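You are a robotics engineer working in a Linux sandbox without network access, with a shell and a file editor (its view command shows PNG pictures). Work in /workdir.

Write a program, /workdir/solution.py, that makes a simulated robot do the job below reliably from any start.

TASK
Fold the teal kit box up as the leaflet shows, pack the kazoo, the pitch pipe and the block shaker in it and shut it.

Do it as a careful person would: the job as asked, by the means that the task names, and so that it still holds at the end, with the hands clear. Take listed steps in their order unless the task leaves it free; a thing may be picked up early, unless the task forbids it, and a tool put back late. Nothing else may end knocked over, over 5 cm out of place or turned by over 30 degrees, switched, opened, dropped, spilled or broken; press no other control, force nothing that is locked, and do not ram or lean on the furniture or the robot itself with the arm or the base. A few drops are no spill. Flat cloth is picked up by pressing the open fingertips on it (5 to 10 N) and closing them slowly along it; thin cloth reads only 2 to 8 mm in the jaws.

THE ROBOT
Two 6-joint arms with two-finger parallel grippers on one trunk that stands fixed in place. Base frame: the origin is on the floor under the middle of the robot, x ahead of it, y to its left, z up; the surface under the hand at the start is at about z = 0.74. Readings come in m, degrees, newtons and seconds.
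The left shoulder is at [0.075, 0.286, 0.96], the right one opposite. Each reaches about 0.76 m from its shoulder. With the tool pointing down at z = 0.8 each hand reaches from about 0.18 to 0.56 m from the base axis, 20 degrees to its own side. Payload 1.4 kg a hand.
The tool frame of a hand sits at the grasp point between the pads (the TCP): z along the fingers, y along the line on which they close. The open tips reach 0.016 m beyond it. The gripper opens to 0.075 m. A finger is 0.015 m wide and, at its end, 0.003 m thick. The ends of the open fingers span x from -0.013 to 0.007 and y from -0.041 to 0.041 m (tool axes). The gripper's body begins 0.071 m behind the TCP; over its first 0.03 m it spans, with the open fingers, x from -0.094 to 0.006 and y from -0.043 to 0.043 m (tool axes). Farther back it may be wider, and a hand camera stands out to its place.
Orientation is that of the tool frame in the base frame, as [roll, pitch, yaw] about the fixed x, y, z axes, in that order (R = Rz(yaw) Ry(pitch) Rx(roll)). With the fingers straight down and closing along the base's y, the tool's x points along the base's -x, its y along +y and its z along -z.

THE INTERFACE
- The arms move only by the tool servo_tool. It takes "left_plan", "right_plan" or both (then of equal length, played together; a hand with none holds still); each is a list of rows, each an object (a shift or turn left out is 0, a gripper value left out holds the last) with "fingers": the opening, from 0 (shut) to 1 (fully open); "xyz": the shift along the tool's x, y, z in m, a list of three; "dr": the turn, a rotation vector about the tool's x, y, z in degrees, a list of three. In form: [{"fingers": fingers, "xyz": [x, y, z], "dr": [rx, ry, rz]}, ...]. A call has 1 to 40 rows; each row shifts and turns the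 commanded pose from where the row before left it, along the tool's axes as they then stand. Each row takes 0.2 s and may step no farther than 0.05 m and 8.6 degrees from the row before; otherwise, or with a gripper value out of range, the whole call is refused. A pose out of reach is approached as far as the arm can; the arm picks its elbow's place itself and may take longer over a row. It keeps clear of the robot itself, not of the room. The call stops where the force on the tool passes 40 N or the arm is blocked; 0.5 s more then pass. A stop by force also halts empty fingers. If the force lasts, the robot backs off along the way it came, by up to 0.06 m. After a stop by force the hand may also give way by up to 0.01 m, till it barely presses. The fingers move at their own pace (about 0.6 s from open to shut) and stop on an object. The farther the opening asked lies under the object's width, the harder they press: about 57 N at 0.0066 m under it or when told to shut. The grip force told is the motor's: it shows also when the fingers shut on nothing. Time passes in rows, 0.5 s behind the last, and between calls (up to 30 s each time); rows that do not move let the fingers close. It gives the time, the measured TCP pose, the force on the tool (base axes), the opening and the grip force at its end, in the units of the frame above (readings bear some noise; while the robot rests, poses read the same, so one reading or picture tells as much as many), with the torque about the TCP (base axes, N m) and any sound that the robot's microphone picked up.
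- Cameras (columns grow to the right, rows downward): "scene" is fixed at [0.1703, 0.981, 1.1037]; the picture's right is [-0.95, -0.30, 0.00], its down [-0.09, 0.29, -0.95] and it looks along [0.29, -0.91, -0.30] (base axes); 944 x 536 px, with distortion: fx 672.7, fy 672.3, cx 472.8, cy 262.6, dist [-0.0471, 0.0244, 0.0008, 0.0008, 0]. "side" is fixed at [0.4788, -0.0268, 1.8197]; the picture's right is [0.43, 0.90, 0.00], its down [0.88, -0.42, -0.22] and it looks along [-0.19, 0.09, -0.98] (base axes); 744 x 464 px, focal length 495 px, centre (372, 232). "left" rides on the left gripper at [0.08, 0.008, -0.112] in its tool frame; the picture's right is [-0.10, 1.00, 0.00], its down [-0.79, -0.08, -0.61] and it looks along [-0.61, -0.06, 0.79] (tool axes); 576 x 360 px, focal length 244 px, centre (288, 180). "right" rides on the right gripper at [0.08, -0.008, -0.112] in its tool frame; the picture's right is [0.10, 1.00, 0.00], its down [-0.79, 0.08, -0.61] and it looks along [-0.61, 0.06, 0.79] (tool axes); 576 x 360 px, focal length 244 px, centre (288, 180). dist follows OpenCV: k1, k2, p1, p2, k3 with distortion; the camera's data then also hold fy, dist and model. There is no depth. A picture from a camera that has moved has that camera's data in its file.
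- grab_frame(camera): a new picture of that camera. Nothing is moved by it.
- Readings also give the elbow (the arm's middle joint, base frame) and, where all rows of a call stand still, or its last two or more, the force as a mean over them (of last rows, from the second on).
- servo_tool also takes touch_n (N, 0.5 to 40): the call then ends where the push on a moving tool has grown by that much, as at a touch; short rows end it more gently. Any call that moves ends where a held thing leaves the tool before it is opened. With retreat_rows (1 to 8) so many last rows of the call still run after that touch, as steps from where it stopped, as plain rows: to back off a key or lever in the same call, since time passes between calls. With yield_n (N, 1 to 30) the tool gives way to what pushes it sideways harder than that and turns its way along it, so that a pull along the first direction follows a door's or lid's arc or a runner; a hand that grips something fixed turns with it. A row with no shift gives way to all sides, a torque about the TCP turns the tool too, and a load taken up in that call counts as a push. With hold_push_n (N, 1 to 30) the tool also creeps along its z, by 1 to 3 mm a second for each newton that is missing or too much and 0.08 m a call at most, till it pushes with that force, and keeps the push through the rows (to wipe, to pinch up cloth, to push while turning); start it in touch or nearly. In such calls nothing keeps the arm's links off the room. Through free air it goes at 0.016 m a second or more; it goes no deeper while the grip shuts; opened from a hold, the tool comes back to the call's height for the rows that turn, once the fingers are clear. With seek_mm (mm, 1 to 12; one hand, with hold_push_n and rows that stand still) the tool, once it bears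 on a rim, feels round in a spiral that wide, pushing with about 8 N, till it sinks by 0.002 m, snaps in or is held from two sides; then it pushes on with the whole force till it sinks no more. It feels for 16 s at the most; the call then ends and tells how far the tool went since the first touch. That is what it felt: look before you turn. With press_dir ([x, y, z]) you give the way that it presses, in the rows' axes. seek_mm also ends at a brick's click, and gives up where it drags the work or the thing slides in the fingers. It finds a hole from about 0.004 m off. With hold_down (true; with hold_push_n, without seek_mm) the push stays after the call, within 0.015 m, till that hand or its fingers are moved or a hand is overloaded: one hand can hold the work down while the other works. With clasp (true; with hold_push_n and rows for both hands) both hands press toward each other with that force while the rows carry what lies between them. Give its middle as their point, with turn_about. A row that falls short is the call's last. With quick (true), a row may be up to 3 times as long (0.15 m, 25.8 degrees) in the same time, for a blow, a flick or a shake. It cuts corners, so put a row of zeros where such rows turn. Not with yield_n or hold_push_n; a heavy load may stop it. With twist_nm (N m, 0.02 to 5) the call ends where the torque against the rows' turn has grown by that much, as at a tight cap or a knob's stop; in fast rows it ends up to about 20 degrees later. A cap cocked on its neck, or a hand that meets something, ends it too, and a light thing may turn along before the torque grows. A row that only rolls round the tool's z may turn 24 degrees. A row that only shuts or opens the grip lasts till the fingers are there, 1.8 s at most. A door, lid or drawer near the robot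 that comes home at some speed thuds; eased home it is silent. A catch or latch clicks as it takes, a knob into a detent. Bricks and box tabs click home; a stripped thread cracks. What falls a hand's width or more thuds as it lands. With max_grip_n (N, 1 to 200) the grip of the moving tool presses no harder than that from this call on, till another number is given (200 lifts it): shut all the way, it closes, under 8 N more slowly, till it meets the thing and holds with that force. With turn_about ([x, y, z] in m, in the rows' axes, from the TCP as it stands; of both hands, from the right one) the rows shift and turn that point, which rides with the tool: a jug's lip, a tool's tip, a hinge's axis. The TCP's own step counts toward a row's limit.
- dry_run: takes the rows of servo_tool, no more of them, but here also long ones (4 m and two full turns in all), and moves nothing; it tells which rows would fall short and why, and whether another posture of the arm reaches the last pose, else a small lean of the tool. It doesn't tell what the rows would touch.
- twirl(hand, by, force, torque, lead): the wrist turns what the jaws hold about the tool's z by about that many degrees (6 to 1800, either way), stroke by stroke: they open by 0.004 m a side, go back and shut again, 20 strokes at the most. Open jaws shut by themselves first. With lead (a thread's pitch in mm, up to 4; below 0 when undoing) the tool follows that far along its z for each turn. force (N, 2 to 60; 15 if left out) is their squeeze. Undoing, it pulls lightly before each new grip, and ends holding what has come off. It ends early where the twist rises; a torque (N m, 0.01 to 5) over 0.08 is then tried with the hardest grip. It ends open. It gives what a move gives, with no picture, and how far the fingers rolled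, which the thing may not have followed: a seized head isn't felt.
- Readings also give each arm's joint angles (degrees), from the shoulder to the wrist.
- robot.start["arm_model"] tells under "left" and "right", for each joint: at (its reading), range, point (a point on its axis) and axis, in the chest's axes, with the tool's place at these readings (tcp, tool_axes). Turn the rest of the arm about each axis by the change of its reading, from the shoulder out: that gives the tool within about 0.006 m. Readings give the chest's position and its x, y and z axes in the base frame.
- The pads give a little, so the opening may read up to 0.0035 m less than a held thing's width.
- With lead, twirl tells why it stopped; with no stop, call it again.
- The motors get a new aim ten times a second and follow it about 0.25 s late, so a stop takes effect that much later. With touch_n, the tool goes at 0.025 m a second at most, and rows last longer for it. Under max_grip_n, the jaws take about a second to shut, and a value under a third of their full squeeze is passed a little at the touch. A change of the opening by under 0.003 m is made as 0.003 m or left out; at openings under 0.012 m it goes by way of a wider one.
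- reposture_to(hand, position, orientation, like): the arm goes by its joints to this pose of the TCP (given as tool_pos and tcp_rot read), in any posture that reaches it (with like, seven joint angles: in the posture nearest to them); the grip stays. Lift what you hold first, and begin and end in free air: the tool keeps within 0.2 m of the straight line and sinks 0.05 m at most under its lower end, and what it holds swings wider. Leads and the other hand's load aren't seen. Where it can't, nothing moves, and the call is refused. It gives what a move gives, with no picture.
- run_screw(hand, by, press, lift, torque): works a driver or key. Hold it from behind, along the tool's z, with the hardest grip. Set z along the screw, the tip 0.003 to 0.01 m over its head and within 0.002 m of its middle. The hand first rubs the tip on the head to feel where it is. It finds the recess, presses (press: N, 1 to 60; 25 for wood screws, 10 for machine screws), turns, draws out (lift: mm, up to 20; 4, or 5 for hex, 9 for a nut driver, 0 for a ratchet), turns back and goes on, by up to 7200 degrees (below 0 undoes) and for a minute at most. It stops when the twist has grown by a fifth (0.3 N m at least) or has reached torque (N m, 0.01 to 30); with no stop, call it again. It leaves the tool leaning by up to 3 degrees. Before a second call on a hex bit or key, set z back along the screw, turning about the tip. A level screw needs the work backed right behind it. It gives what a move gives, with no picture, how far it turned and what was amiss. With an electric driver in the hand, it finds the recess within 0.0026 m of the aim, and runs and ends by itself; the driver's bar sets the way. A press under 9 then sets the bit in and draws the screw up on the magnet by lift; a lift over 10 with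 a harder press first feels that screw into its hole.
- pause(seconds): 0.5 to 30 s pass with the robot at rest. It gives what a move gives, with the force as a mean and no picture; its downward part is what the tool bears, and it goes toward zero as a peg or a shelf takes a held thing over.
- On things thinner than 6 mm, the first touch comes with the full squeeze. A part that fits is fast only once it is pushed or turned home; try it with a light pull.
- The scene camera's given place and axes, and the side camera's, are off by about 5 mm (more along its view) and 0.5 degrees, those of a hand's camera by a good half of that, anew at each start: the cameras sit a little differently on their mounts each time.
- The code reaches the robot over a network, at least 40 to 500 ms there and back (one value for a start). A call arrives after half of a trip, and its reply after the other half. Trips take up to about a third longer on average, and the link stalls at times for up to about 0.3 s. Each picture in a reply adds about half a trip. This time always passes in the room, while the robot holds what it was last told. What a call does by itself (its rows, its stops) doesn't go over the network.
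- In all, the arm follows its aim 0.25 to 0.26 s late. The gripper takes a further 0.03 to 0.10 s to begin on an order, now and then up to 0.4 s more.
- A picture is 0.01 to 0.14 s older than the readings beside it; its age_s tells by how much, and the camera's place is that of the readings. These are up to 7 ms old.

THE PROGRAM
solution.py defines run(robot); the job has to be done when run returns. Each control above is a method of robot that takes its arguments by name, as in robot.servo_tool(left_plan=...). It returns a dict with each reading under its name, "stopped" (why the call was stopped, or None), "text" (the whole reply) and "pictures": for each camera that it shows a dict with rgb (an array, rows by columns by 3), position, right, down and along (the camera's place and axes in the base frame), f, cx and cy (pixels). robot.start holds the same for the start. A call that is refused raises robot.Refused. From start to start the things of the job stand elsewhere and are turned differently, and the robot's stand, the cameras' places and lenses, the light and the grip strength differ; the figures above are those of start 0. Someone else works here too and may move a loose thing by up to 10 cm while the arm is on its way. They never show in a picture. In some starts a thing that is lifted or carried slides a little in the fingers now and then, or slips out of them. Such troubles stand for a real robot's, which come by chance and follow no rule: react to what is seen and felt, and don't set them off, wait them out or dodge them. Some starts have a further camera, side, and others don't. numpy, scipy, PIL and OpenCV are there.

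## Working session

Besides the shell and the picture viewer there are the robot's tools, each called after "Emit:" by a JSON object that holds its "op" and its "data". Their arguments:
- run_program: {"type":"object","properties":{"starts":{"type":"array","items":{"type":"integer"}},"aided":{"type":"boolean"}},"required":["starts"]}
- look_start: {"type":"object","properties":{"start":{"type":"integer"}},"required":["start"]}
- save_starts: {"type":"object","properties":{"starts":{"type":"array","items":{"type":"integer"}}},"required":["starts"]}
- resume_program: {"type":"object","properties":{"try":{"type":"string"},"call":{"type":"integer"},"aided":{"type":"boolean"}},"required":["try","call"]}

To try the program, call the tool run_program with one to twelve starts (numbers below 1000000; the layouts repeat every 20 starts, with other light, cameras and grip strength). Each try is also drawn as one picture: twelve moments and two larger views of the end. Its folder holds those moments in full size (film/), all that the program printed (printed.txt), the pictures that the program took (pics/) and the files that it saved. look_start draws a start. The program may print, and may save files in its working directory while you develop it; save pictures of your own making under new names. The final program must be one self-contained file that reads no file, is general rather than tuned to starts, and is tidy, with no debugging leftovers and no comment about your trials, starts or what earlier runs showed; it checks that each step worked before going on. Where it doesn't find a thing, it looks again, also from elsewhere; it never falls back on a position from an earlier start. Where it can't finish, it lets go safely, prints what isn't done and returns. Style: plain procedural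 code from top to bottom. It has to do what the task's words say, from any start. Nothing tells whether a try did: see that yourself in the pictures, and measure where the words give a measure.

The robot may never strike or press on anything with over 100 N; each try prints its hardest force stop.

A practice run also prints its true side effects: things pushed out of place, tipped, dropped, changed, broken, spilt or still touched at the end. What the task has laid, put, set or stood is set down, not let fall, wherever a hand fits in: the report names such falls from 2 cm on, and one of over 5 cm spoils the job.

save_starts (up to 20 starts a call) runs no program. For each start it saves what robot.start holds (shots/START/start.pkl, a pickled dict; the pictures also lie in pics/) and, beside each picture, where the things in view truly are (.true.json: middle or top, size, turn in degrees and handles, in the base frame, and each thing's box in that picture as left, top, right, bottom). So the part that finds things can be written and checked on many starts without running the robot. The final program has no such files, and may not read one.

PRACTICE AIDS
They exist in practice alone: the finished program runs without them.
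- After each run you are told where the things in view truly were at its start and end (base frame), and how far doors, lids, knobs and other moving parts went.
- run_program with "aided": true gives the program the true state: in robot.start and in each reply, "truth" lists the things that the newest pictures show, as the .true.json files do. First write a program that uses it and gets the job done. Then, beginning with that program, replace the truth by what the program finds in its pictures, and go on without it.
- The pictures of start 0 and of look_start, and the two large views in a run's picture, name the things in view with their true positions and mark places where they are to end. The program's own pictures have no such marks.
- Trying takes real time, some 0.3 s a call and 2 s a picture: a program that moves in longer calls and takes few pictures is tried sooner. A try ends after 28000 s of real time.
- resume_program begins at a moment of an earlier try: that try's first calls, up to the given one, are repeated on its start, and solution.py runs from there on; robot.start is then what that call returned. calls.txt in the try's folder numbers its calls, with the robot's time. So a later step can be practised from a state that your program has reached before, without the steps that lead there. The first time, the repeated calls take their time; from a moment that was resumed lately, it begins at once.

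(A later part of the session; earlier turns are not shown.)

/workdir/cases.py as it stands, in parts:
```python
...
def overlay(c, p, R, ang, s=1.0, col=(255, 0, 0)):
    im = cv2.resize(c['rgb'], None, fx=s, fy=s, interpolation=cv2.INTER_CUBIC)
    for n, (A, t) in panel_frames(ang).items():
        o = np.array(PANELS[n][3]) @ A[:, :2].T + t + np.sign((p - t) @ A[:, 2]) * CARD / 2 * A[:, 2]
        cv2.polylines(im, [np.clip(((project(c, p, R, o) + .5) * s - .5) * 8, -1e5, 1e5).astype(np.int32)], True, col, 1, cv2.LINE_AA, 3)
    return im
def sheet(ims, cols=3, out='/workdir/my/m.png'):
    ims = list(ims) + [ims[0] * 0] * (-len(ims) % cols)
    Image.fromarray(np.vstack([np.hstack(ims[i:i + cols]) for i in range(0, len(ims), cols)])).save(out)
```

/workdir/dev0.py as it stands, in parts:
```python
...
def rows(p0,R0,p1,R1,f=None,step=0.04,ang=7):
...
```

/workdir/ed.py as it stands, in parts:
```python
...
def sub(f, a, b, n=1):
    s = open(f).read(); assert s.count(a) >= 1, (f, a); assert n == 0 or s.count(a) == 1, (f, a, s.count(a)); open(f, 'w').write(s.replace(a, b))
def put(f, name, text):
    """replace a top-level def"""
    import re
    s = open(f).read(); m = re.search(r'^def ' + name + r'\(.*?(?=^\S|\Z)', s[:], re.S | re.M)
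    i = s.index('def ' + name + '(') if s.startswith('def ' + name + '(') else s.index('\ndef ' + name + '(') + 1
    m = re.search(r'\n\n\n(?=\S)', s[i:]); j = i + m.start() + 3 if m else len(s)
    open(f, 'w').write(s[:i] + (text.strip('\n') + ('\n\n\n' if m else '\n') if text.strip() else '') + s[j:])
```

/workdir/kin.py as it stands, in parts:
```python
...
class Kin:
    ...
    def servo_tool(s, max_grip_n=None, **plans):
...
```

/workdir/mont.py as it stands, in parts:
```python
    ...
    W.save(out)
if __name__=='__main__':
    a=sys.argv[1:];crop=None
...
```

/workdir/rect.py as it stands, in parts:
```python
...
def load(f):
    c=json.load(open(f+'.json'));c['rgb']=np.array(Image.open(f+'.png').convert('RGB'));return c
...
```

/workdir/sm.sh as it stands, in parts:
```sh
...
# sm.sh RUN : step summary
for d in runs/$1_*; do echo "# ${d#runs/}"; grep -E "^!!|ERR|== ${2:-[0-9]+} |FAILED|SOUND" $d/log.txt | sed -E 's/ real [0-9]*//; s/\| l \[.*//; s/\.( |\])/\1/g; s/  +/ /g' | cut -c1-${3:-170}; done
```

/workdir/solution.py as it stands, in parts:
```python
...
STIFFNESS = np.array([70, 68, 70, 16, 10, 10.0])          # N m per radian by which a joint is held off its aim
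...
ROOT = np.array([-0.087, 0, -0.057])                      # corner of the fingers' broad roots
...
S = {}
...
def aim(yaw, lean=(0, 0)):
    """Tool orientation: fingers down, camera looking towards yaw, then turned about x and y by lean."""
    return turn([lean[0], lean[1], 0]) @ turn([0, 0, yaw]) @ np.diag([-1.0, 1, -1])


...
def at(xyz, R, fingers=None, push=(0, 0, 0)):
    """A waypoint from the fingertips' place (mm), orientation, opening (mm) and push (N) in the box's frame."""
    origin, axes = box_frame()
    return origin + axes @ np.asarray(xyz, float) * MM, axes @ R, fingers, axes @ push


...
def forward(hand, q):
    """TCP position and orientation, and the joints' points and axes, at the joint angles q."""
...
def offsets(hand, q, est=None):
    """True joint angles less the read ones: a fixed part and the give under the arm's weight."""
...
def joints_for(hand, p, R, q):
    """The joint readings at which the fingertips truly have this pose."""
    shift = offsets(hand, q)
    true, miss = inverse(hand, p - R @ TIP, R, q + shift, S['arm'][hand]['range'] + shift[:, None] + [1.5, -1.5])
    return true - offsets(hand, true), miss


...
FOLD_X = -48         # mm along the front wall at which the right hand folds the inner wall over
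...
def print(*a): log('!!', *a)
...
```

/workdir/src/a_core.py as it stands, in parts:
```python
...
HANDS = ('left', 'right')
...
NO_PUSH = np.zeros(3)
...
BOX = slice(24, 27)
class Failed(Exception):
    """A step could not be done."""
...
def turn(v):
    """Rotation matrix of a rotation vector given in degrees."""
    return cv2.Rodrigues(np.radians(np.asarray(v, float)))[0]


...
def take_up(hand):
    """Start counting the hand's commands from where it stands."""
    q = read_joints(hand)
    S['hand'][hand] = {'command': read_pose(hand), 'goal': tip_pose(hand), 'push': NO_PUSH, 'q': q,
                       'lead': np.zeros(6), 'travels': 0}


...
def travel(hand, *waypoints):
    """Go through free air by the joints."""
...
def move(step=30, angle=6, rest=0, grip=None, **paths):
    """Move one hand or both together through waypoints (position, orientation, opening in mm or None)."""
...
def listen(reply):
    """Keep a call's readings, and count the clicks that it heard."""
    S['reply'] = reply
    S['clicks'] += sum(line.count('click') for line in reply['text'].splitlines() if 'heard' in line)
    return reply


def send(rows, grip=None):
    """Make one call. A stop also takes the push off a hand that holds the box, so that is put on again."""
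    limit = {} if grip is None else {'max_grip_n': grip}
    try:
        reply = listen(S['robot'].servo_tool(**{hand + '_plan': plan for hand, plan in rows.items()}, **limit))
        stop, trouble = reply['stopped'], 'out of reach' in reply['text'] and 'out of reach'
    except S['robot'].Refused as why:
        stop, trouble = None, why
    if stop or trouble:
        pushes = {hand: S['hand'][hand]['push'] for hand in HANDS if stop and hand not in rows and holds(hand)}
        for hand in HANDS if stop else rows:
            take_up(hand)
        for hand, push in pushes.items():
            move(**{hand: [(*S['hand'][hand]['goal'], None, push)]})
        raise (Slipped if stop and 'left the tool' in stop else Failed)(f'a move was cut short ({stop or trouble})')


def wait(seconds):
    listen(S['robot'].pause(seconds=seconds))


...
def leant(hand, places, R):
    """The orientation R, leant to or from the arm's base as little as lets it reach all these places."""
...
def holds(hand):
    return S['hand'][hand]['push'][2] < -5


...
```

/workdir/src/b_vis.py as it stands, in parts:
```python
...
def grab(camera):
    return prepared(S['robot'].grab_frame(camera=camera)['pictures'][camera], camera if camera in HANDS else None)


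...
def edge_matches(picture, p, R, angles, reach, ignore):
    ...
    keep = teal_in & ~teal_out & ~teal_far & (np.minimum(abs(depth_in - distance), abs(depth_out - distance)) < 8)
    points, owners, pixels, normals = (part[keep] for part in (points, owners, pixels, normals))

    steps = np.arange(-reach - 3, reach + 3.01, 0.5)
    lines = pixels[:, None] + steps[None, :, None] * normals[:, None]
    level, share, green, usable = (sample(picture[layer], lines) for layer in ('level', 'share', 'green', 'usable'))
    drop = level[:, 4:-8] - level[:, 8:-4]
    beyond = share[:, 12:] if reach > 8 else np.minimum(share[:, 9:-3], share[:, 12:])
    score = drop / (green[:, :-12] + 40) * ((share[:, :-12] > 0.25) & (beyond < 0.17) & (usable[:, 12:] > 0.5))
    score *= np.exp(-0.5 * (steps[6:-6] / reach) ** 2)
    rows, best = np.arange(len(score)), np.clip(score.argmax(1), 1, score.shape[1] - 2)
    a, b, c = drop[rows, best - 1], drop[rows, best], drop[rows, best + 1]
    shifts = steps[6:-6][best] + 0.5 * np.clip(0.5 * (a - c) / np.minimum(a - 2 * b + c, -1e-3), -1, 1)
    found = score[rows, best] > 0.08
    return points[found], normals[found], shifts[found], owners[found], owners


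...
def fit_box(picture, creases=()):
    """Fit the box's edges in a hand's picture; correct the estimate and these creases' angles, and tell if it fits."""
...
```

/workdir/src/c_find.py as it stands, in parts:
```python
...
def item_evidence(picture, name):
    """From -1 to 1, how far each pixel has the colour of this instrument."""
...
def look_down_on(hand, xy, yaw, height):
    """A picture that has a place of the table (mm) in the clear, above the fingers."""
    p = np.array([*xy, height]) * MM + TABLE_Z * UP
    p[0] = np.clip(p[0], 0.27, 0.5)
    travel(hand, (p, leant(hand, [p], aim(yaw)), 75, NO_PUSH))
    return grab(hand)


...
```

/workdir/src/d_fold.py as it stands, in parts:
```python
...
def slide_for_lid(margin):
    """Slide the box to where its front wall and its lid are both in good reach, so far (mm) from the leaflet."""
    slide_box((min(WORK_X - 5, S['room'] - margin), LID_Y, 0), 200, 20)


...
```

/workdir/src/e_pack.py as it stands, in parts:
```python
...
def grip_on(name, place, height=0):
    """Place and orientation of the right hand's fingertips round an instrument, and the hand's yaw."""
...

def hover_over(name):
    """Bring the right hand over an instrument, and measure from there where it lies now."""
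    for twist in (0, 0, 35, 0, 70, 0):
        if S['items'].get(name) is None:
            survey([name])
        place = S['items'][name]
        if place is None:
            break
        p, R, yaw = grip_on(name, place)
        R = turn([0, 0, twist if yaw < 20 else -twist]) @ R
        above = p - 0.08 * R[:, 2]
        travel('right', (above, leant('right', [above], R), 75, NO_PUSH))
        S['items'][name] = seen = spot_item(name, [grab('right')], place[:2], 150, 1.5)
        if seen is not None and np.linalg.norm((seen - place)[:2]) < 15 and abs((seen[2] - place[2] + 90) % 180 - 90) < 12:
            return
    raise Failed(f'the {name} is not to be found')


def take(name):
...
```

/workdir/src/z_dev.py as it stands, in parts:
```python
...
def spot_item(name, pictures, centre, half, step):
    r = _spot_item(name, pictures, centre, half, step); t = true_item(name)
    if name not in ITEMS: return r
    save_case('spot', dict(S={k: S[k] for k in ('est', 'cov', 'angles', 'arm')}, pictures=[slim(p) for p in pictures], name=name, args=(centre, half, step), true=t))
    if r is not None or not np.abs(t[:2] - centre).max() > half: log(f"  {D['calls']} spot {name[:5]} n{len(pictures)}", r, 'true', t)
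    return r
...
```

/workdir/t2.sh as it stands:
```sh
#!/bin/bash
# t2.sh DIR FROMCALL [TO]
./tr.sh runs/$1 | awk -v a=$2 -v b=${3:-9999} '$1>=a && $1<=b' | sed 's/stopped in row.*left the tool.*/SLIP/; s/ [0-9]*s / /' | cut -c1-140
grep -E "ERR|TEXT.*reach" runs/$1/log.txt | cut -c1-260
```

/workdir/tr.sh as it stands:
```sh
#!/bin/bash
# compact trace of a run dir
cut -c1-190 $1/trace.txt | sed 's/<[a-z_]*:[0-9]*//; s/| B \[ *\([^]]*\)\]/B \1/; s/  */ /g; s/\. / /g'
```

```bash
cd /workdir && cat > /tmp/j.py <<'E'
import sys; sys.path.insert(0,'/workdir')
from solution import *
s,d=pickle.load(open('runs/092_start2/st_6.pkl','rb')); S.update(s)
print(S['arm']['right']['range'].T, S['est'][12:18])
S['bearing']['right']=ROOT
for push in (0,13,23):
    p,R,_,F=at((FOLD_X,-82,14),aim(0,(0,22)),None,(0,0,-push))
    q,miss=joints_for('right',p,R,S['hand']['right']['q'])
    pp,RR,points,axes=forward('right',q+offsets('right',q))
    give=np.degrees(np.cross(axes,pp+RR@ROOT-points)@F/STIFFNESS)
    print(q,give,forward('right',q+give)[0]*1000)
E
python3 /tmp/j.py; grep -h "TEXT.*reach" runs/08[5-9]*/log.txt runs/09[0-2]*/log.txt | sed 's/approached as far as the arm can//' | cut -c8-200 | sort | uniq -c; for s in 6 7 1; do echo "## $s"; sed -n '/== 11 /,$p' runs/092_start$s/log.txt | sed -E 's/ real [0-9]*//; s/\.( |\])/\1/g; s/  +/ /g; s/(nS|fS|nFE|fFE|WT|IW|FW)[0-9]+ //g' | grep -v TEXT | cut -c1-150 | head -22; done
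```

```text
      1  left hand out of reach, : row 20 (row 20: the arm would meet the other arm; short by 0.016 m and 1.0 degrees)
      2  left hand out of reach, : row 3 (row 3: the arm would meet the other arm; short by 0.006 m and 0.0 degrees)
      1  left hand out of reach, : row 3 (row 3: the arm would meet the other arm; short by 0.007 m and 0.0 degrees)
      1  right hand out of reach, : row 1 (row 1: the arm can't take that pose from this posture; short by 0.0 m and 6.0 degrees)
      1  right hand out of reach, : row 3 (row 3: the arm would meet the robot's body; short by 0.005 m and 2.0 degrees)
      1  right hand out of reach, : row 4 (row 4: the arm would meet the robot's body; short by 0.006 m and 0.0 degrees)
      1  right hand out of reach, : row 4 (row 4: the arm would meet the robot's body; short by 0.007 m and 0.0 degrees)
      1  right hand out of reach, : row 5 (row 5: the arm would meet the robot's body; short by 0.009 m and 0.0 degrees)
## 6
[795 2090s] == 11 pack | nBE86 BW37 nW92 fBE88 fW92 LF49 | box [363 54 -1]
 resume 11 at 796
 799 fit l ok 93/208 d[2 9 0] box [359 53 0] err [-4 -1 1]
 802 fit r ok 83/173 d[ 4 -1 0] box [356 54 0] err [-7 0 1]
!! Trying to shut the lid: a move was cut short (out of reach).
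[825 2190s] FAILED | nBE89 BW87 nW91 L93 fBE89 fW92 LF87 | box [362 56 -1] | l [ 0.6 55.1 80.7] g74.8 | r [ -0.4 -75.5 45 ] g14.0
 835 fit l BAD 49/180 d[-6 -4 0] box [356 54 0] err [-6 -2 1]
 835 fit l BAD 27/151 d[-1 3 0] box [360 -15 0] err [ -2 -71 1]
 838 fit l BAD 27/111 d[-4 -2 0] box [356 54 0] err [-6 -2 1]
 838 fit l BAD 21/158 d[-44 -11 -0] box [365 -10 24] err [ 3 -66 25]
 841 fit l BAD 50/142 d[-2 -3 0] box [356 54 0] err [-6 -2 1]
 841 fit l BAD 47/144 d[16 10 0] box [370 55 -6] err [ 8 -1 -5]
 844 fit l ok 145/249 d[-3 -2 0] box [358 56 0] err [-4 -0 1]
 847 fit r BAD 73/222 d[ 3 -0 0] box [358 56 0] err [-4 -0 1]
 847 fit r BAD 43/217 d[-29 -3 0] box [380 35 -54] err [ 18 -21 -53]
 849 fit r ok 97/224 d[ 0 -2 0] box [361 56 -1] err [-1 -0 -0]
!! Trying to shut the lid: a move was cut short (out of reach).
[879 2324s] FAILED | nBE89 BW87 nW91 L93 fBE89 fW91 LF86 | box [363 53 -1] | l [-1.7 54.4 80.3] g75.0 | r [ -1.9 -74 45.2] g14.0
 889 fit l BAD 56/201 d[-1 7 0] box [361 56 -1] err [-2 9 1]
 889 fit l BAD 23/137 d[-3 1 -0] box [360 -25 0] err [ -3 -72 2]
 891 fit l BAD 35/151 d[ 5 9 -0] box [361 56 -1] err [-2 9 1]
 891 fit l BAD 22/138 d[-31 -6 -0] box [370 -25 24] err [ 7 -72 26]
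## 7
[756 2253s] == 11 pack | BW38 fBE86 nBE87 nW94 fW92 LF49 | box [350 47 1]
 resume 11 at 757
 760 fit l BAD 99/273 d[-2 4 0] box [352 50 -0] err [ 2 3 -1]
 763 fit l ok 177/330 d[-2 4 1] box [355 47 0] err [ 5 -0 -1]
 766 fit r BAD 56/183 d[ 1 -1 0] box [355 47 0] err [ 5 -0 -1]
 768 fit r BAD 67/214 d[-2 -1 1] box [355 47 0] err [ 5 -0 -1]
 768 fit r BAD 67/224 d[32 -9 1] box [380 45 3] err [30 -2 2]
 771 fit r BAD 78/261 d[0 5 0] box [355 47 0] err [ 5 -0 -1]
 771 fit r BAD 75/267 d[ 24 -13 0] box [370 50 3] err [20 3 2]
 774 fit r BAD 91/262 d[ 1 -2 0] box [355 47 0] err [ 5 -0 -1]
 774 fit r BAD box [365 260 -36] err [ 15 213 -37]
!! Trying to shut the lid: the box does not look as it should.
[774 2295s] FAILED | BW38 fBE86 nBE87 nW94 fW92 LF49 | box [350 47 1] | l [-32.7 372.5 241.3] g0.0 | r [ -29.1 -170.4 131.9] g75.0
 786 fit l ok 101/215 d[-0 1 1] box [355 46 0] err [ 5 -1 -1]
 789 fit r BAD 51/203 d[-0 -2 0] box [355 46 0] err [ 5 -1 -1]
 791 fit r BAD 72/244 d[-3 -2 1] box [355 46 0] err [ 5 -1 -1]
 791 fit r BAD 71/246 d[27 -9 1] box [375 45 3] err [25 -2 2]
 794 fit r BAD 88/275 d[-0 4 0] box [355 46 0] err [ 5 -1 -1]
 794 fit r BAD 88/268 d[ 27 -15 1] box [375 50 3] err [25 3 2]
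 797 fit r BAD 87/261 d[ 0 -1 0] box [355 46 0] err [ 5 -1 -1]
 797 fit r BAD box [365 260 -36] err [ 15 213 -37]
!! Trying to shut the lid: the box does not look as it should.
## 1
[738 1974s] == 11 pack | BW38 nBE86 fBE90 nW91 fW93 LF47 | box [356 49 2]
 resume 11 at 739
 742 fit l ok 105/147 d[-1 2 1] box [361 47 3] err [ 5 -2 1]
 745 fit r ok 152/184 d[ 3 -4 1] box [360 49 2] err [ 4 0 -0]
 777 fit r ok 92/147 d[ 3 -4 0] box [363 51 0] err [ 7 0 -2]
 806 fit r ok 82/131 d[ 1 -10 0] box [361 61 1] err [ 6 -1 -0]
 836 fit r ok 71/137 d[ 2 -6 0] box [361 67 0] err [ 6 -1 0]
!! Trying to shut the lid: the lid does not stay shut.
[870 2419s] FAILED | BW84 nBE89 fBE89 L70 nW90 fW92 LF28 | box [355 68 0] | l [-39.7 353.4 242.4] g0.0 | r [ 3.4 -78.3 118.7] g14.0
 881 fit r ok 81/132 d[ 3 -8 0] box [360 75 -0] err [ 5 2 -0]
 918 fit r ok 82/133 d[-0 -3 0] box [361 78 -0] err [ 6 -0 -0]
 954 fit r ok 82/143 d[ 2 -7 0] box [362 83 -1] err [ 7 0 -0]
 991 fit r ok 85/133 d[1 3 0] box [362 80 -1] err [7 0 1]
!! Trying to shut the lid: the lid does not stay shut.
[1025 2916s] FAILED | BW84 nBE89 fBE89 L69 nW90 fW92 LF27 | box [356 82 -2] | l [-47.1 338.8 242.4] g0.0 | r [ 3.1 -75.3 121.9] g14.0
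 1036 fit r ok 87/127 d[ 3 -13 0] box [360 93 -2] err [5 3 0]
!! Trying to shut the lid: the left hand cannot reach [0.369, 0.412, 0.93].
[1040 2946s] FAILED | BW51 nBE86 fBE89 L55 nW90 fW92 LF30 | box [355 90 -2] | l [-46.8 327 243.5] g0.0 | r [ -0.1 -82.2 44.4] g0.0
 1051 fit r ok 84/157 d[-0 -0 0] box [359 93 -1] err [4 2 1]
 1087 fit r ok 88/128 d[ 0 -7 0] box [362 99 -2] err [ 7 1 -0]
!! Trying to shut the lid: the left hand cannot reach [0.373, 0.419, 0.93].
[1091 3098s] FAILED | BW84 nBE86 fBE89 L55 nW90 fW92 LF28 | box [355 98 -2] | l [-51.5 320.2 240.5] g0.0 | r [ 0.6 -81.5 44.1] g0.0
```

```bash
cd /workdir && cat log.txt; rm log.txt; cat cases.py; ./t2.sh 092_start1 746 778 | sed 's/ | B/ B/; s/\/0 / /g'; grep "TEXT.*reach" runs/092_start6/log.txt | cut -c1-150
```

```text
!! [[-148.  -88.    2.  -88.    2. -118.]
 [ 173.  118.  175.   88.  178.  118.]] [-0.6  0.2 -0.6  3.3  0.5  1.3]
!! [37.9 58.4 72.3 62.7 75.6 36.3] [0. 0. 0. 0. 0. 0.] [320.5 -12.8 770. ]
!! [37.9 58.4 72.3 62.7 75.6 36.3] [ 0.   4.7  2.1 -1.1  0.   0. ] [300.3 -28.7 735.1]
!! [37.9 58.4 72.3 62.7 75.6 36.3] [ 0.   8.3  3.8 -1.9  0.1  0. ] [282.9 -42.3 710.5]
import pickle, glob, numpy as np
exec(''.join(open(f).read() for f in sorted(glob.glob('/workdir/src/[a-y]*.py'))))
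from PIL import Image
np.set_printoptions(precision=2, suppress=True, linewidth=200)
def revive(p):
    p = dict(p); p['rgb'] = cv2.imdecode(p.pop('png'), 1); hand = p['hand']
    q = prepared(p); q['hand'] = hand
    if hand: q['usable'] = beside_gripper(q, q['gap']); q['teal'] = q['teal'] * q['usable']
    return q
def load(f):
    c = pickle.load(open(f, 'rb')); S.update({'loose': None, **c['S']})
    if 'picture' in c: c['picture'] = revive(c['picture'])
    if 'pictures' in c: c['pictures'] = [revive(p) for p in c['pictures']]
    return c
def overlay(c, p, R, ang, s=1.0, col=(255, 0, 0)):
    im = cv2.resize(c['rgb'], None, fx=s, fy=s, interpolation=cv2.INTER_CUBIC)
    for n, (A, t) in panel_frames(ang).items():
        o = np.array(PANELS[n][3]) @ A[:, :2].T + t + np.sign((p - t) @ A[:, 2]) * CARD / 2 * A[:, 2]
        cv2.polylines(im, [np.clip(((project(c, p, R, o) + .5) * s - .5) * 8, -1e5, 1e5).astype(np.int32)], True, col, 1, cv2.LINE_AA, 3)
    return im
def sheet(ims, cols=3, out='/workdir/my/m.png'):
    ims = list(ims) + [ims[0] * 0] * (-len(ims) % cols)
    Image.fromarray(np.vstack([np.hstack(ims[i:i + cols]) for i in range(0, len(ims), cols)])).save(out)
746 travel:227 B 356 49 2 | r[ -1 -81.6 123.2] g0.0/43 F[ 3 1 -1.] 
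747 hold_down:382 B 356 49 2 | r[ -1.9 -83 57.2] g0.0/43 F[-0 0 1.] 
748 settle:299 B 356 49 2 | r[ 0.2 -81.4 56.2] g0.0/44 F[-3 -1 -1.] 
749 hold_down:384 | FW90 nFE91 B 356 49 2 | r[ 1.7 -81.4 44.6] g0.0/43 F[-0 -0 15.] 
750 travel:227 B 356 49 2 | l[ -0.1 318.5 186.7] g0.0/21 F[-6 -2 -2.] 
751 bring_lid_over:1493 B 356 49 2 | l[ 0.6 229.8 88.6] g0.0/20 F[ 2 2 -1.] 
752 bring_lid_over:1494 BW91 nBE90 L24 B 356 49 2 | l[-2.2 64.4 89.6] g0.0/20 F[-4 3 1.] 
753 bring_lid_over:1494 | L55 B 356 49 2 | l[-2.4 42.6 74.7] g0.0/21 F[-3 4 2.] 
754 bring_lid_over:1496 | L58 B 356 49 2 | l[ 0.8 61.6 66.2] g74.9 F[ 1 -0 2.] 
755 bring_lid_over:1497 | L56 B 356 49 2 | l[ 0.9 59.4 60.4] g74.9 F[0 1 1.] 
756 bring_lid_over:1498 | FW90 nFE90 B 356 49 2 | r[ 0.2 -133.4 90.2] g0.0/43 F[-0 1 -1.] 
757 insist:256 | L62 B 356 48 2 | l[ 0.3 55.6 58 ] g72.0 F[-1 1 -1.] 
758 tuck_flap_in:1512 B 356 48 2 | r[ -1.5 -59.4 152.7] g0.0/43 F[-3 -2 -0.] 
759 settle:299 B 356 48 2 | r[ -0.4 -56.6 152.3] g0.0/43 F[-3 -2 0.] 
760 tuck_flap_in:1514 | L68 LF52 B 356 48 2 | r[ 0.3 -85.2 95.2] g0.0/43 F[-2 -1 2.] 
761 tuck_flap_in:1516 BW86 nBE89 fBE89 L79 LF77 B 356 50 2 | l[-0.5 56.3 55.5] g72.0 F[-1 1 -1.] | r[ -2.3 -74.9 74 ] g0.0/43 F[-2 -3 1.
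762 tuck_flap_in:1517 | L81 LF88 B 356 52 2 | r[ -0.1 -75.1 53.2] g0.0/43 F[ 1 -3 2.] 
763 insist:256 BW87 L80 LF88 B 356 53 2 | l[-0.8 57.3 53.7] g71.8 F[-3 5 6.] 
764 tuck_flap_in:1521 B 356 52 2 | r[ 1.8 -136 106.9] g0.0/44 F[-0 -0 -2.] 
765 press_lid_home:1529 B 356 51 2 | r[ 1.9 -73.8 109.2] g14.0 F[-3 -3 -0.] 
766 press_lid_home:1530 BW86 L81 LF87 B 356 51 2 | r[ 2 -71.5 77.6] g13.8 F[ 2 -2 23.] 
767 press_lid_home:1531 | IW96 WT83 nW90 B 356 51 2 
768 press_lid_home:1532 | WT84 B 356 51 2 | l[-1.2 58.8 54.2] g74.6 F[-2 4 7.] 
769 insist:256 | IW95 B 356 51 2 | l[-1.1 58.7 54.3] g74.6 F[-3 4 6.] 
770 insist:256 | WT85 fW92 B 356 51 2 | l[ -0.8 53.5 129.5] g74.9 F[ 1 -0 -1.] 
771 insist:256 B 356 51 2 | r[ 2 -71.1 78.2] g13.8 F[-0 -2 15.] 
772 insist:256 B 356 51 2 | r[ 0.2 -72 120.3] g14.0 F[ 2 1 -1.] 
773 travel:227 B 356 51 2 | l[-27.1 370.1 240.8] g0.0/42 F[-1 -1 -2.] 
774 shut:1566 B 356 51 2 
776 travel:227 B 356 51 2 | r[ -16.4 -128.7 131.4] g74.9 F[3 2 1.] 
778 travel:227 B 356 51 2 | r[ 1.1 -80.3 122.7] g0.0/43 F[0 1 1.] 
   TEXT left hand out of reach, approached as far as the arm can: row 3 (row 3: the arm would meet the other arm; short by 0.007 m and 0.0 degrees)
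   TEXT left hand out of reach, approached as far as the arm can: row 3 (row 3: the arm would meet the other arm; short by 0.006 m and 0.0 degrees)
   TEXT left hand out of reach, approached as far as the arm can: row 3 (row 3: the arm would meet the other arm; short by 0.006 m and 0.0 degrees)
```

```bash
cd /workdir && ./t2.sh 092_start1 779 802 | sed 's/ | B/ B/; s/\/0 / /g; s/g0.0\/4[34] //g' | grep -E "L[0-9]|LF|BW"; echo; ./t2.sh 092_start6 812 825 | sed 's/ | B/ B/; s/\/0 / /g; s/g0.0\/[0-9]* //g' | grep -v TEXT; cat > /tmp/k.py <<'E'
exec(open('/workdir/cases.py').read())
ims=[]
for f in ['092_start7/c/fit_760*','092_start7/c/fit_766*','092_start6/c/fit_802*','092_start6/c/fit_799*']:
    c=load(sorted(glob.glob('/workdir/runs/'+f))[0]); ok=fit_box(c['picture'],c['creases']); p,R,a=S['fit'][:3]
    print(ok,S['fit'][3:6],{k[:9]:(round(a.get(k,0)),round(v)) for k,v in c['angles'].items() if abs(a.get(k,0)-v)>2})
    ims.append(overlay(c['picture'],p,R,a))
sheet(ims,2)
E
python3 /tmp/k.py
```

```text
786 bring_lid_over:1498 BW84 L69 LF53 B 355 53 2 | r[ 3.6 -133.4 88.8] F[ 0 1 -1.] 
787 insist:256 BW86 L70 B 356 52 2 | l[-0.6 56.5 55.4] g72.0 F[-0 1 -2.] 
789 tuck_flap_in:1514 | L72 B 356 52 2 | r[ 1.6 -85.7 93.1] F[1 0 2.] 
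790 tuck_flap_in:1516 BW85 L76 LF82 B 355 55 1 | l[-0.6 58.2 55.7] g72.0/2 F[-1 3 -2.] | r[ -1.9 -73.7 75.4] F[-4 -4 2.] 
791 tuck_flap_in:1517 BW86 L81 LF83 B 355 57 1 | r[ -1.8 -74.1 56.3] F[-1 -2 2.] 
792 insist:256 BW89 L78 LF87 B 355 57 1 | l[-0.8 57.9 54.4] g71.8 F[-1 6 7.] 
793 tuck_flap_in:1521 BW90 nBE90 fBE90 L80 LF53 B 355 55 1 | r[ 0.8 -137.5 107.3] F[-2 -0 -1.] 
795 press_lid_home:1530 | L88 LF11 B 355 55 1 | r[ 1.3 -73.8 48.5] g14.0 F[1 1 8.] 
796 press_lid_home:1531 | LF10 B 355 55 1 
801 insist:256 BW84 L70 LF30 B 355 55 1 | r[ 2 -72.6 118.5] g14.0 F[-3 -2 -1.] 

812 bring_lid_over:1498 B 362 53 -1 | r[ 0.9 -133.8 90 ] F[ 2 2 -2.] 
813 insist:256 | L61 B 363 51 -1 | l[ 0.5 56.7 57.7] g71.7 F[ 2 1 -1.] 
814 tuck_flap_in:1512 B 362 51 -1 | r[ 0 -56.6 158.6] F[-0 -1 -0.] 
815 tuck_flap_in:1514 | L66 LF53 B 362 51 -1 | r[ 1.9 -87.6 101.2] F[2 1 2.] 
816 tuck_flap_in:1516 | nBE89 BW85 L76 fBE89 LF86 B 362 54 -1 | l[ 1 55.2 54.9] g72.0 F[-1 2 -1.] | r[ 0 -73.3 78 ] F[-1 -3 2.] 
817 tuck_flap_in:1517 BW86 nW91 L83 LF93 B 362 55 -1 | r[ -0 -73.9 54.5] F[-1 -2 2.] 
818 insist:256 | L85 LF90 B 362 56 -1 | l[-0.2 54.5 48.8] g71.7 F[-2 3 3.] 
819 tuck_flap_in:1521 B 362 56 -1 | r[ 0.6 -136.8 108.1] F[-0 -1 -2.] 
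820 press_lid_home:1529 B 362 56 -1 | r[ 0.5 -75 109.7] g14.0 F[-4 -4 -1.] 
821 press_lid_home:1530 BW87 L93 LF87 B 362 56 -1 | r[ -0.3 -75.5 45 ] g14.0 F[3 2 9.] 
822 press_lid_home:1531 B 362 56 -1 
823 press_lid_home:1532 B 362 56 -1 | l[-1.7 55.7 43 ] g74.8 F[-3 2 0.] 
824 insist:256 B 362 56 -1 | l[-1.7 55.7 43 ] g74.8 F[-3 1 0.] 
825 insist:256 B 362 56 -1 | l[ 0.6 55.1 80.7] g74.8 F[-0 1 -3.] 
False (np.int64(99), 113, 273) {'far wing': (94, 92), 'lid flap': (44, 49)}
False (np.int64(56), 63, 183) {'far wing': (94, 92), 'lid flap': (44, 49)}
True (np.int64(83), 95, 173) {'back wall': (41, 37), 'wall top': (82, 90), 'inner wal': (98, 89), 'lid flap': (28, 49)}
True (np.int64(93), 136, 208) {'back wall': (41, 37), 'wall top': (82, 90), 'inner wal': (98, 89), 'lid flap': (28, 49)}
```

View /workdir/my/m.png

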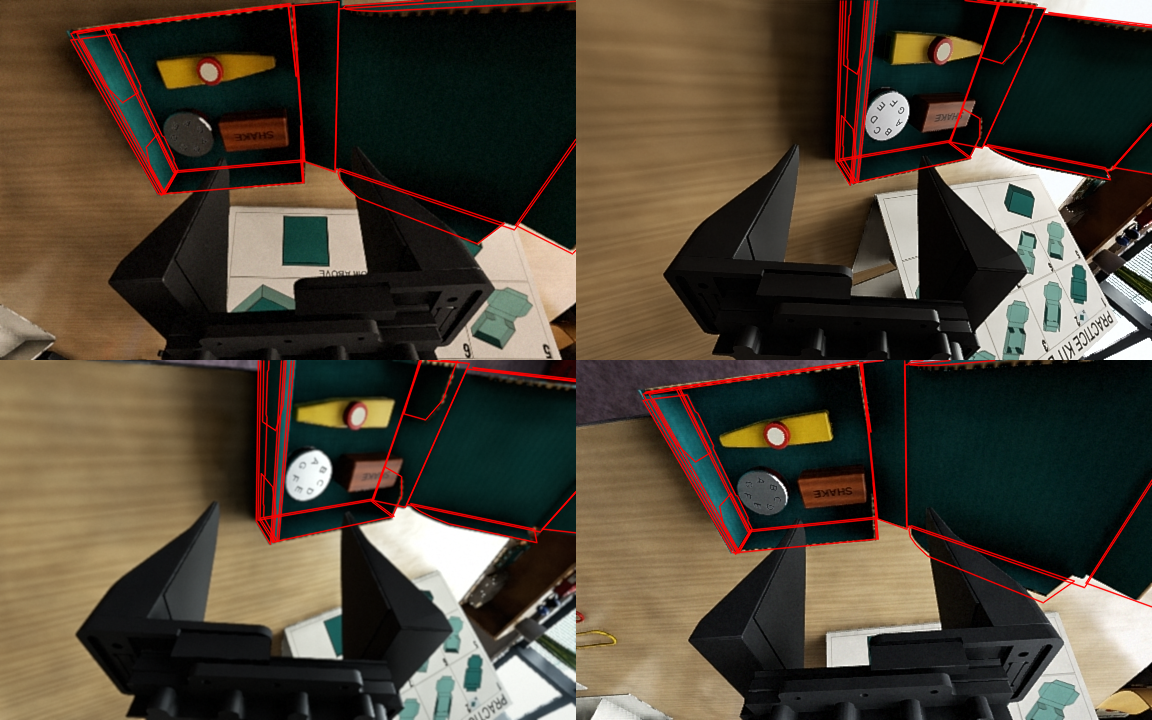

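```bash
cd /workdir && grep -E "fit|room" runs/093_start4/log.txt | tail -8 | sed -E 's/\.( |\])/\1/g; s/  +/ /g' | cut -c1-100; ./t2.sh 093_start4 118 130 | sed 's/ | B/ B/; s/\/0 / /g; s/g0.0\/[0-9]* //g' | cut -c1-130; echo; grep -E "spot|!!|FAILED|== (0|1|10) " runs/092_start10/log.txt | sed -E 's/ real [0-9]*//; s/\.( |\])/\1/g; s/  +/ /g; s/(nS|fS|nFE|fFE|WT|IW|FW)[0-9]+ //g' | cut -c1-130 | head -32
```

```text
 49 fit l BAD 11/212 d[ 1 2 -0] box [362 41 2] err [-15 -11 -19]
 49 fit l ok 176/194 d[ 1 -3 -0] box [378 52 21] err [ 1 0 -0]
 68 fit l BAD 22/210 d[ 5 9 -0] box [361 41 1] err [-10 -7 -15]
 68 fit l ok 175/199 d[-1 -0 -0] box [372 47 16] err [ 1 -1 -0]
 87 fit l ok 119/205 d[11 11 -1] box [365 47 12] err [-1 -0 -1]
 106 fit l ok 170/202 d[11 14 -0] box [365 44 12] err [-1 -1 -0]
 125 fit l ok 169/204 d[ 9 10 -0] box [364 44 10] err [-0 -2 -0]
ERR Failed('the box does not slide to where it can be folded') ['exp:begin(robot); get_bearings(); m
118 slide_once:936 B 366 45 12 | l[ 17.4 199.4 0.6] F[-7 1 7.] | r[-22.9 22.6 1.1] F[ 4 -2 4.] 
119 slide_once:942 B 365 46 11 | l[ 24.9 196 0.5] F[-6 2 7.] | r[-23.7 23.6 1.2] F[ 6 -1 6.] 
120 slide_once:942 B 364 46 10 | l[ 34.4 193.9 0.4] F[-6 2 6.] | r[-26.1 25.4 1.1] F[ 6 -1 6.] 
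121 slide_once:942 B 364 46 10 | l[ 45.4 192.3 0.6] F[-8 2 7.] | r[-26.4 25.4 1 ] F[ 6 -0 6.] 
122 slide_once:945 B 364 46 10 | l[ 43.3 192.2 75.6] F[-1 1 -2.] | r[-25.2 25.2 73.8] F[-0 -1 -4.] 
123 travel:227 B 364 46 10 | r[ -43.7 -457.9 240.4] F[ 5 -2 2.] 
124 travel:227 B 364 46 10 | l[-12.9 70.4 139 ] g75.2 F[-1 1 -1.] 
ERR Failed('the box does not slide to where it can be folded') ['exp:begin(robot); get_bearings(); make_room(); slide_for_lid(140)

 24 spot pitch n2 [ 146 -191 0] true [426 -13 170 9 0]
 24 spot kazoo n2 [ 434.5 -133.5 192 ] true [ 447 -129 10 13 0]
 24 spot block n2 [284 -17 150] true [290 -6 150 15 0]
[24 43s] == 0 get_bearings | | box [384 251 -10]
 30 spot block n1 [286 -10.5 150 ] true [290 -6 150 15 0]
!! Trying to make room for the folding: the fingers missed the block shaker.
[37 66s] FAILED | | box [384 251 -10] | l [-84.9 160.5 241.7] g0.0 | r [ -46.9 -270.7 1.2] g0.0
 52 spot block n1 [360 -64 159] true [363 -65 151 15 0]
 57 spot block n1 [354.5 -65 153 ] true [363 -65 151 15 0]
[74 120s] == 1 make_room | | box [384 251 -10]
!! Trying to fold the lid's wings and flap up: the near wing does not stay up.
[615 1561s] FAILED | nBE84 fBE85 nW92 fW90 | box [362 42 0] | l [-72.7 224.8 74.6] g68.6 | r [-0.8 -2.6 -1.6] g0.0
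[688 1783s] == 10 raise_back_wall | nBE84 BW38 fBE86 nW92 fW90 LF46 | box [361 48 0]
!! Trying to pack the instruments: the pitch pipe is out of reach.
[694 1791s] FAILED | nBE84 BW38 fBE86 nW92 fW90 LF46 | box [361 48 0] | l [-27.4 365.5 240.9] g0.0 | r [ -1.8 -21.9 128.1] g75.0
!! Trying to pack the instruments: the pitch pipe is out of reach.
[707 1814s] FAILED | nBE84 BW38 fBE86 nW92 fW90 LF46 | box [361 48 0] | l [-25.4 357.1 240.9] g0.0 | r [ -1.8 -28.8 127 ] g75.0
!! Trying to pack the instruments: the pitch pipe is out of reach.
[720 1836s] FAILED | nBE84 BW38 fBE86 nW92 fW90 LF46 | box [361 48 0] | l [-23.2 351.5 241.1] g0.0 | r [ -1.4 -26.6 129.8] g74.8
!! Trying to pack the instruments: the pitch pipe is out of reach.
[733 1859s] FAILED | nBE84 BW38 fBE86 nW92 fW90 LF46 | box [361 48 0] | l [-23.2 351.1 241.7] g0.0 | r [ -3.2 -20.6 128.3] g74.8
!! Not done: pack the instruments; shut the lid.
```

```bash
cd /workdir && cat > /tmp/k.py <<'E'
exec(open('/workdir/cases.py').read())
c=load(sorted(glob.glob('/workdir/runs/092_start10/c/spot_024*'))[0]); print(c['name'])
ims=[p['rgb'] for p in c['pictures']]+[np.repeat(((item_evidence(p,'pitch pipe')*p['usable']+1)*127).astype(np.uint8)[...,None],3,2) for p in c['pictures']]
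sheet([cv2.resize(i,None,fx=.8,fy=.8) for i in ims],2)
E
python3 /tmp/k.py; cat spots.py; grep -h "spot" runs/092_start*/log.txt | sed -E 's/\.( |\])/\1/g; s/  +/ /g' | python3 -c "
import sys,re
for l in sys.stdin:
    m=re.search(r'spot (\w+) (n\d) (None|\[.*?\]) true \[(.*)\]',l); t=[float(x) for x in m[4].split()]
    if m[3]=='None': print(l.strip()); continue
    e=[float(x) for x in m[3][1:-1].split()]
    if not abs(e[0]-t[0])+abs(e[1]-t[1])<25: print(l.strip())
"
```

```text
block shaker
exec(open('/workdir/cases.py').read())
import sys
from multiprocessing import Pool
cv2.setNumThreads(1)
_m=match_shape; L={}
def match_shape(*a): r=_m(*a); L['r'].append(r); return r
def one(f):
    c=load(f); L['r']=[]; g=spot_item(c['name'],c['pictures'],*c['args']); r=np.array(max(L['r'][1:])); r[3]=g[2] if g is not None else np.nan; t=c['true']; L['rough']=L['r'][0][0]
    return f.split('runs/')[1].replace('/c/spot','').replace('start','')[:-4],c['name'],len(c['pictures']),c['args'][1],r[0],r[1:3]-t[:2],(r[3]-t[2]+90)%180-90,np.abs(t[:2]-c['args'][0]).max()<c['args'][1],round(float(L['rough']),2)
fs=[f for p in sys.argv[1:] for f in sorted(glob.glob(f'/workdir/runs/{p}/c/spot_*'))]
fs=[f for f in fs if not ('087_' in f and int(f.split('spot_')[1][:3])>700)]
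R=Pool(2).map(one,fs)
for n in ITEMS:
    tp=sorted([r for r in R if r[1]==n and np.linalg.norm(r[5])<35],key=lambda r:r[4]); fp=sorted([r for r in R if r[1]==n and not np.linalg.norm(r[5])<35],key=lambda r:-r[4])
    print(n,len(tp),len(fp),'missed',[(r[0],r[3]) for r in fp if r[7]][:6])
    print('  low ',[(r[0],r[2],r[3],round(float(r[4]),2),r[8]) for r in tp[:5]]); print('  fp  ',[(r[0],r[2],r[3],round(float(r[4]),2),r[8]) for r in fp[:4]])
    if n!='pitch pipe': print('  yaw close',np.round(sorted(abs(r[6]) for r in tp if r[3]==150)[-6:]),'far',np.round(sorted(abs(r[6]) for r in tp if r[3]>150)[-6:]))
631 spot pitch n1 None true [ 320 -317 89 9 0]
24 spot pitch n2 [ 146 -191 0] true [426 -13 170 9 0]
24 spot kazoo n2 [ 437.5 -166.5 228 ] true [ 453 -155 48 13 0]
22 spot pitch n2 None true [ 558 -140 61 9 0]
28 spot block n2 None true [551 -72 29 15 0]
30 spot block n3 None true [551 -72 29 15 0]
```

View /workdir/my/m.png

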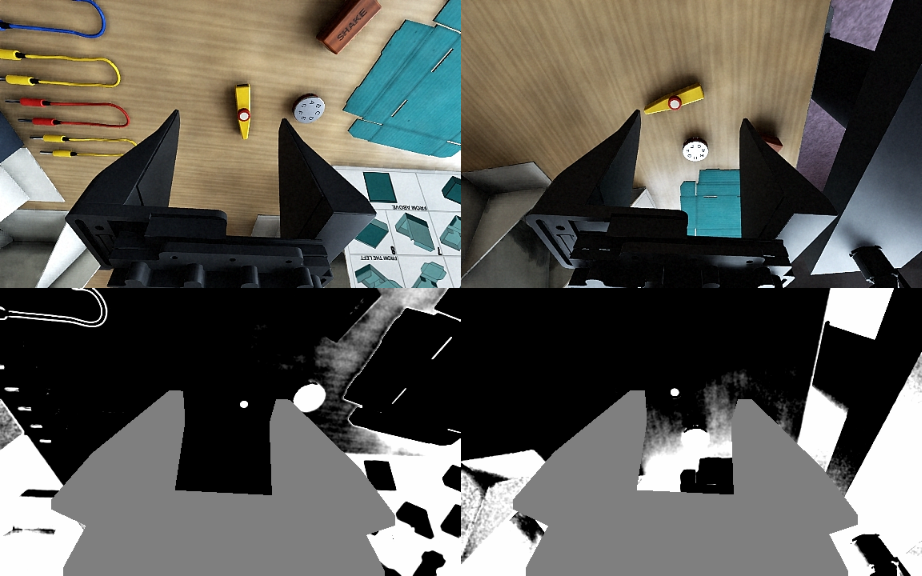

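```bash
cd /workdir && cat ed.py; cat > /tmp/k.py <<'E'
exec(open('/workdir/cases.py').read())
for f,pts in [('092_start7/c/fit_766*',[(280,150),(300,20),(380,148),(450,100),(500,160),(262,100)]),('092_start7/c/fit_760*',[(200,20),(280,175),(320,100),(450,100),(500,30),(95,80)])]:
    c=load(sorted(glob.glob('/workdir/runs/'+f))[0]); im=cv2.GaussianBlur(c['picture']['rgb'],(0,0),1.5)
    print([im[v,u].tolist() for u,v in pts], 'gripper',im[250,170],im[300,300],c['picture']['rgb'][290:310,290:310].std((0,1)))
E
python3 /tmp/k.py
```

```text
A, B, C, F, P, M, Z = ['/workdir/src/' + x for x in ('a_core.py', 'b_vis.py', 'c_find.py', 'd_fold.py', 'e_pack.py', 'f_main.py', 'z_dev.py')]
def sub(f, a, b, n=1):
    s = open(f).read(); assert s.count(a) >= 1, (f, a); assert n == 0 or s.count(a) == 1, (f, a, s.count(a)); open(f, 'w').write(s.replace(a, b))
def put(f, name, text):
    """replace a top-level def"""
    import re
    s = open(f).read(); m = re.search(r'^def ' + name + r'\(.*?(?=^\S|\Z)', s[:], re.S | re.M)
    i = s.index('def ' + name + '(') if s.startswith('def ' + name + '(') else s.index('\ndef ' + name + '(') + 1
    m = re.search(r'\n\n\n(?=\S)', s[i:]); j = i + m.start() + 3 if m else len(s)
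    open(f, 'w').write(s[:i] + (text.strip('\n') + ('\n\n\n' if m else '\n') if text.strip() else '') + s[j:])
[[12, 59, 56], [18, 57, 55], [1, 2, 1], [3, 25, 22], [1, 3, 2], [2, 4, 3]] gripper [54 54 52] [6 6 5] [46.38 44.51 40.07]
[[10, 15, 9], [2, 8, 7], [3, 17, 13], [3, 18, 14], [2, 6, 4], [10, 36, 30]] gripper [11  7  6] [13 10  8] [53.81 53.81 48.82]
```

```bash
cd /workdir && cat > /tmp/e.py <<'E'
exec(open('/workdir/ed.py').read())
sub(B,"""    score = drop / (green[:, :-12] + 40) * ((share[:, :-12] > 0.25) & (beyond < 0.17) & (usable[:, 12:] > 0.5))
""","""    card = (share > 0.25) | ((green < 14) & (reach <= 8))   # in deep shade the teal is black
    score = drop / (green[:, :-12] + 40) * (card[:, :-12] & (beyond < 0.17) & (usable[:, 12:] > 0.5))
""")
# small shortfalls are no failure
put(A,'send','''
def send(rows, grip=None):
    """Make one call. A stop also takes the push off a hand that holds the box, so that is put on again."""
    limit = {} if grip is None else {'max_grip_n': grip}
    try:
        reply = listen(S['robot'].servo_tool(**{hand + '_plan': plan for hand, plan in rows.items()}, **limit))
        shortfalls = [float(metres) for metres in re.findall(r'short by ([\\d.]+) m', reply['text'])]
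        stop, trouble = reply['stopped'], max(shortfalls, default=0) > 0.012 and 'out of reach'
        for hand in rows if shortfalls else ():
            S['hand'][hand]['travels'] = 0
    except S['robot'].Refused as why:
        stop, trouble = None, why
    if stop or trouble:
        pushes = {hand: S['hand'][hand]['push'] for hand in HANDS if stop and hand not in rows and holds(hand)}
        for hand in HANDS if stop else rows:
            take_up(hand)
        for hand, push in pushes.items():
            move(**{hand: [(*S['hand'][hand]['goal'], None, push)]})
        raise (Slipped if stop and 'left the tool' in stop else Failed)(f'a move was cut short ({stop or trouble})')
''')
put(C,'survey','''
def survey(names, least=2):
    """Look over the table on the right from at least so many sides, till these instruments are found; tell the pictures."""
    pictures, around = [], (S['est'][BOX][0] + 20, min(S['est'][BOX][1] - 330, -170))
    for shift, yaw in (((-60, 0), 0), ((0, -30), 75), ((70, 0), 10), ((0, 40), -55), ((-70, 130), 45), ((-70, -130), -20)):
        pictures.append(look_down_on('right', np.add(around, shift), yaw, 200))
        if len(pictures) >= least:
            S['items'].update({name: spot_item(name, pictures, (570, -130), 372, 3) for name in names})
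            if all(S['items'][name] is not None for name in names):
                break
    return pictures
''')
put(P,'hover_over','''
def hover_over(name):
    """Bring the right hand over an instrument, and measure from there where it lies now."""
    for attempt, twist in enumerate((0, 0, 35, 0, 70, 0)):
        if S['items'].get(name) is None:
            survey([name], max(2, attempt + 1))
        place, S['items'][name] = S['items'][name], None
        if place is None:
            break
        p, R, yaw = grip_on(name, place)
        R = turn([0, 0, twist if yaw < 20 else -twist]) @ R
        above = p - 0.08 * R[:, 2]
        travel('right', (above, leant('right', [above], R), 75, NO_PUSH))
        S['items'][name] = seen = spot_item(name, [grab('right')], place[:2], 150, 1.5)
        if seen is not None and np.linalg.norm((seen - place)[:2]) < 15 and abs((seen[2] - place[2] + 90) % 180 - 90) < 12:
            return
    raise Failed(f'the {name} is not to be found')
''')
sub(F,"LID_Y, 0), 200, 20)","LID_Y, 0), 245, -15)")
E
python3 /tmp/e.py; cat > fits.py <<'E'
exec(open('/workdir/cases.py').read())
import sys
from multiprocessing import Pool
cv2.setNumThreads(1)
def one(f):
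    c=load(f); S['fit']=None; ok=fit_box(c['picture'],c['creases']); t=S['fit'] or [0]*6
    return f.split('runs/')[1].replace('/c/fit','').replace('start','').rsplit('_',1)[0],int(c['ok']),int(ok),int(t[3]),int(t[5]),(S['est'][BOX]-c['box']).round().astype(int).tolist()
if __name__=='__main__':
    fs=[f for p in sys.argv[1:] for f in sorted(glob.glob(f'/workdir/runs/{p}'))]
    for r in Pool(2).map(one,fs):
        if not (r[1] and r[2] and r[3]>0.55*r[4]): print(*r)
E
python3 fits.py '092_start7/c/fit_7[5-9]*' '092_start6/c/fit_8[0-4]*'; python3 - <<'E'
exec(open('/workdir/cases.py').read())
c=load(sorted(glob.glob('/workdir/runs/092_start10/c/spot_024*'))[0]); print(spot_item('pitch pipe',c['pictures'],(570,-130),372,3))
E
grep -c BAD runs/092*/log.txt | tr '\n' ' '; grep -B1 -A1 "631 spot" runs/092_start1/log.txt | cut -c1-120;  grep  "6[34]. spot" runs/092_start1/log.txt | cut -c1-120
```

```text
092_7_760 0 1 155 272 [5, 0, -1]
092_7_766 0 1 114 185 [4, 1, -1]
092_7_768 0 1 142 212 [7, 1, -1]
092_7_768 0 1 143 221 [8, 0, -1]
092_7_771 0 1 136 268 [3, 1, -1]
092_7_771 0 1 136 266 [3, 0, -1]
092_7_774 0 1 182 266 [6, 0, -1]
092_7_774 0 0 0 0 [15, 213, -37]
092_7_789 0 1 136 203 [4, 1, -1]
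092_7_791 0 1 154 209 [6, 1, -1]
092_7_791 0 1 150 208 [6, -1, -1]
092_7_794 0 1 131 252 [4, 0, -1]
092_7_794 0 1 119 264 [6, 10, -1]
092_7_797 0 1 178 262 [5, 0, -1]
092_7_797 0 0 0 0 [15, 213, -37]
092_6_802 1 1 88 174 [-7, 0, 1]
092_6_835 0 0 50 180 [-6, -2, 1]
092_6_835 0 0 28 152 [-2, -71, 1]
092_6_838 0 0 27 111 [-6, -2, 1]
092_6_838 0 0 21 180 [3, -66, 25]
092_6_841 0 0 50 142 [-6, -2, 1]
092_6_841 0 0 47 144 [8, -1, -5]
092_6_847 0 0 79 218 [-4, 0, 1]
092_6_847 0 0 43 217 [18, -21, -53]
092_6_849 1 1 99 224 [-1, 0, 0]
[417.5 -17.    0. ]
runs/092_start1/log.txt:0 runs/092_start10/log.txt:0 runs/092_start11/log.txt:2 runs/092_start2/log.txt:0 runs/092_start4/log.txt:2 runs/092_start6/log.txt:34 runs/092_start7/log.txt:32 runs/092_start9/log.txt:0   629 fit r ok 87/96 d[ 2. -1. -1.]  box [358.  49.   2.] err [ 2. -0. -0.]
  631 spot pitch n1 None true [ 320. -317.   89.    9.    0.]
  636 spot pitch n2 [ 324.5 -320.     0. ] true [ 320. -317.   89.    9.    0.]
  631 spot pitch n1 None true [ 320. -317.   89.    9.    0.]
  636 spot pitch n2 [ 324.5 -320.     0. ] true [ 320. -317.   89.    9.    0.]
  641 spot pitch n1 [ 325. -321.    0.] true [ 320. -317.   89.    9.    0.]
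```

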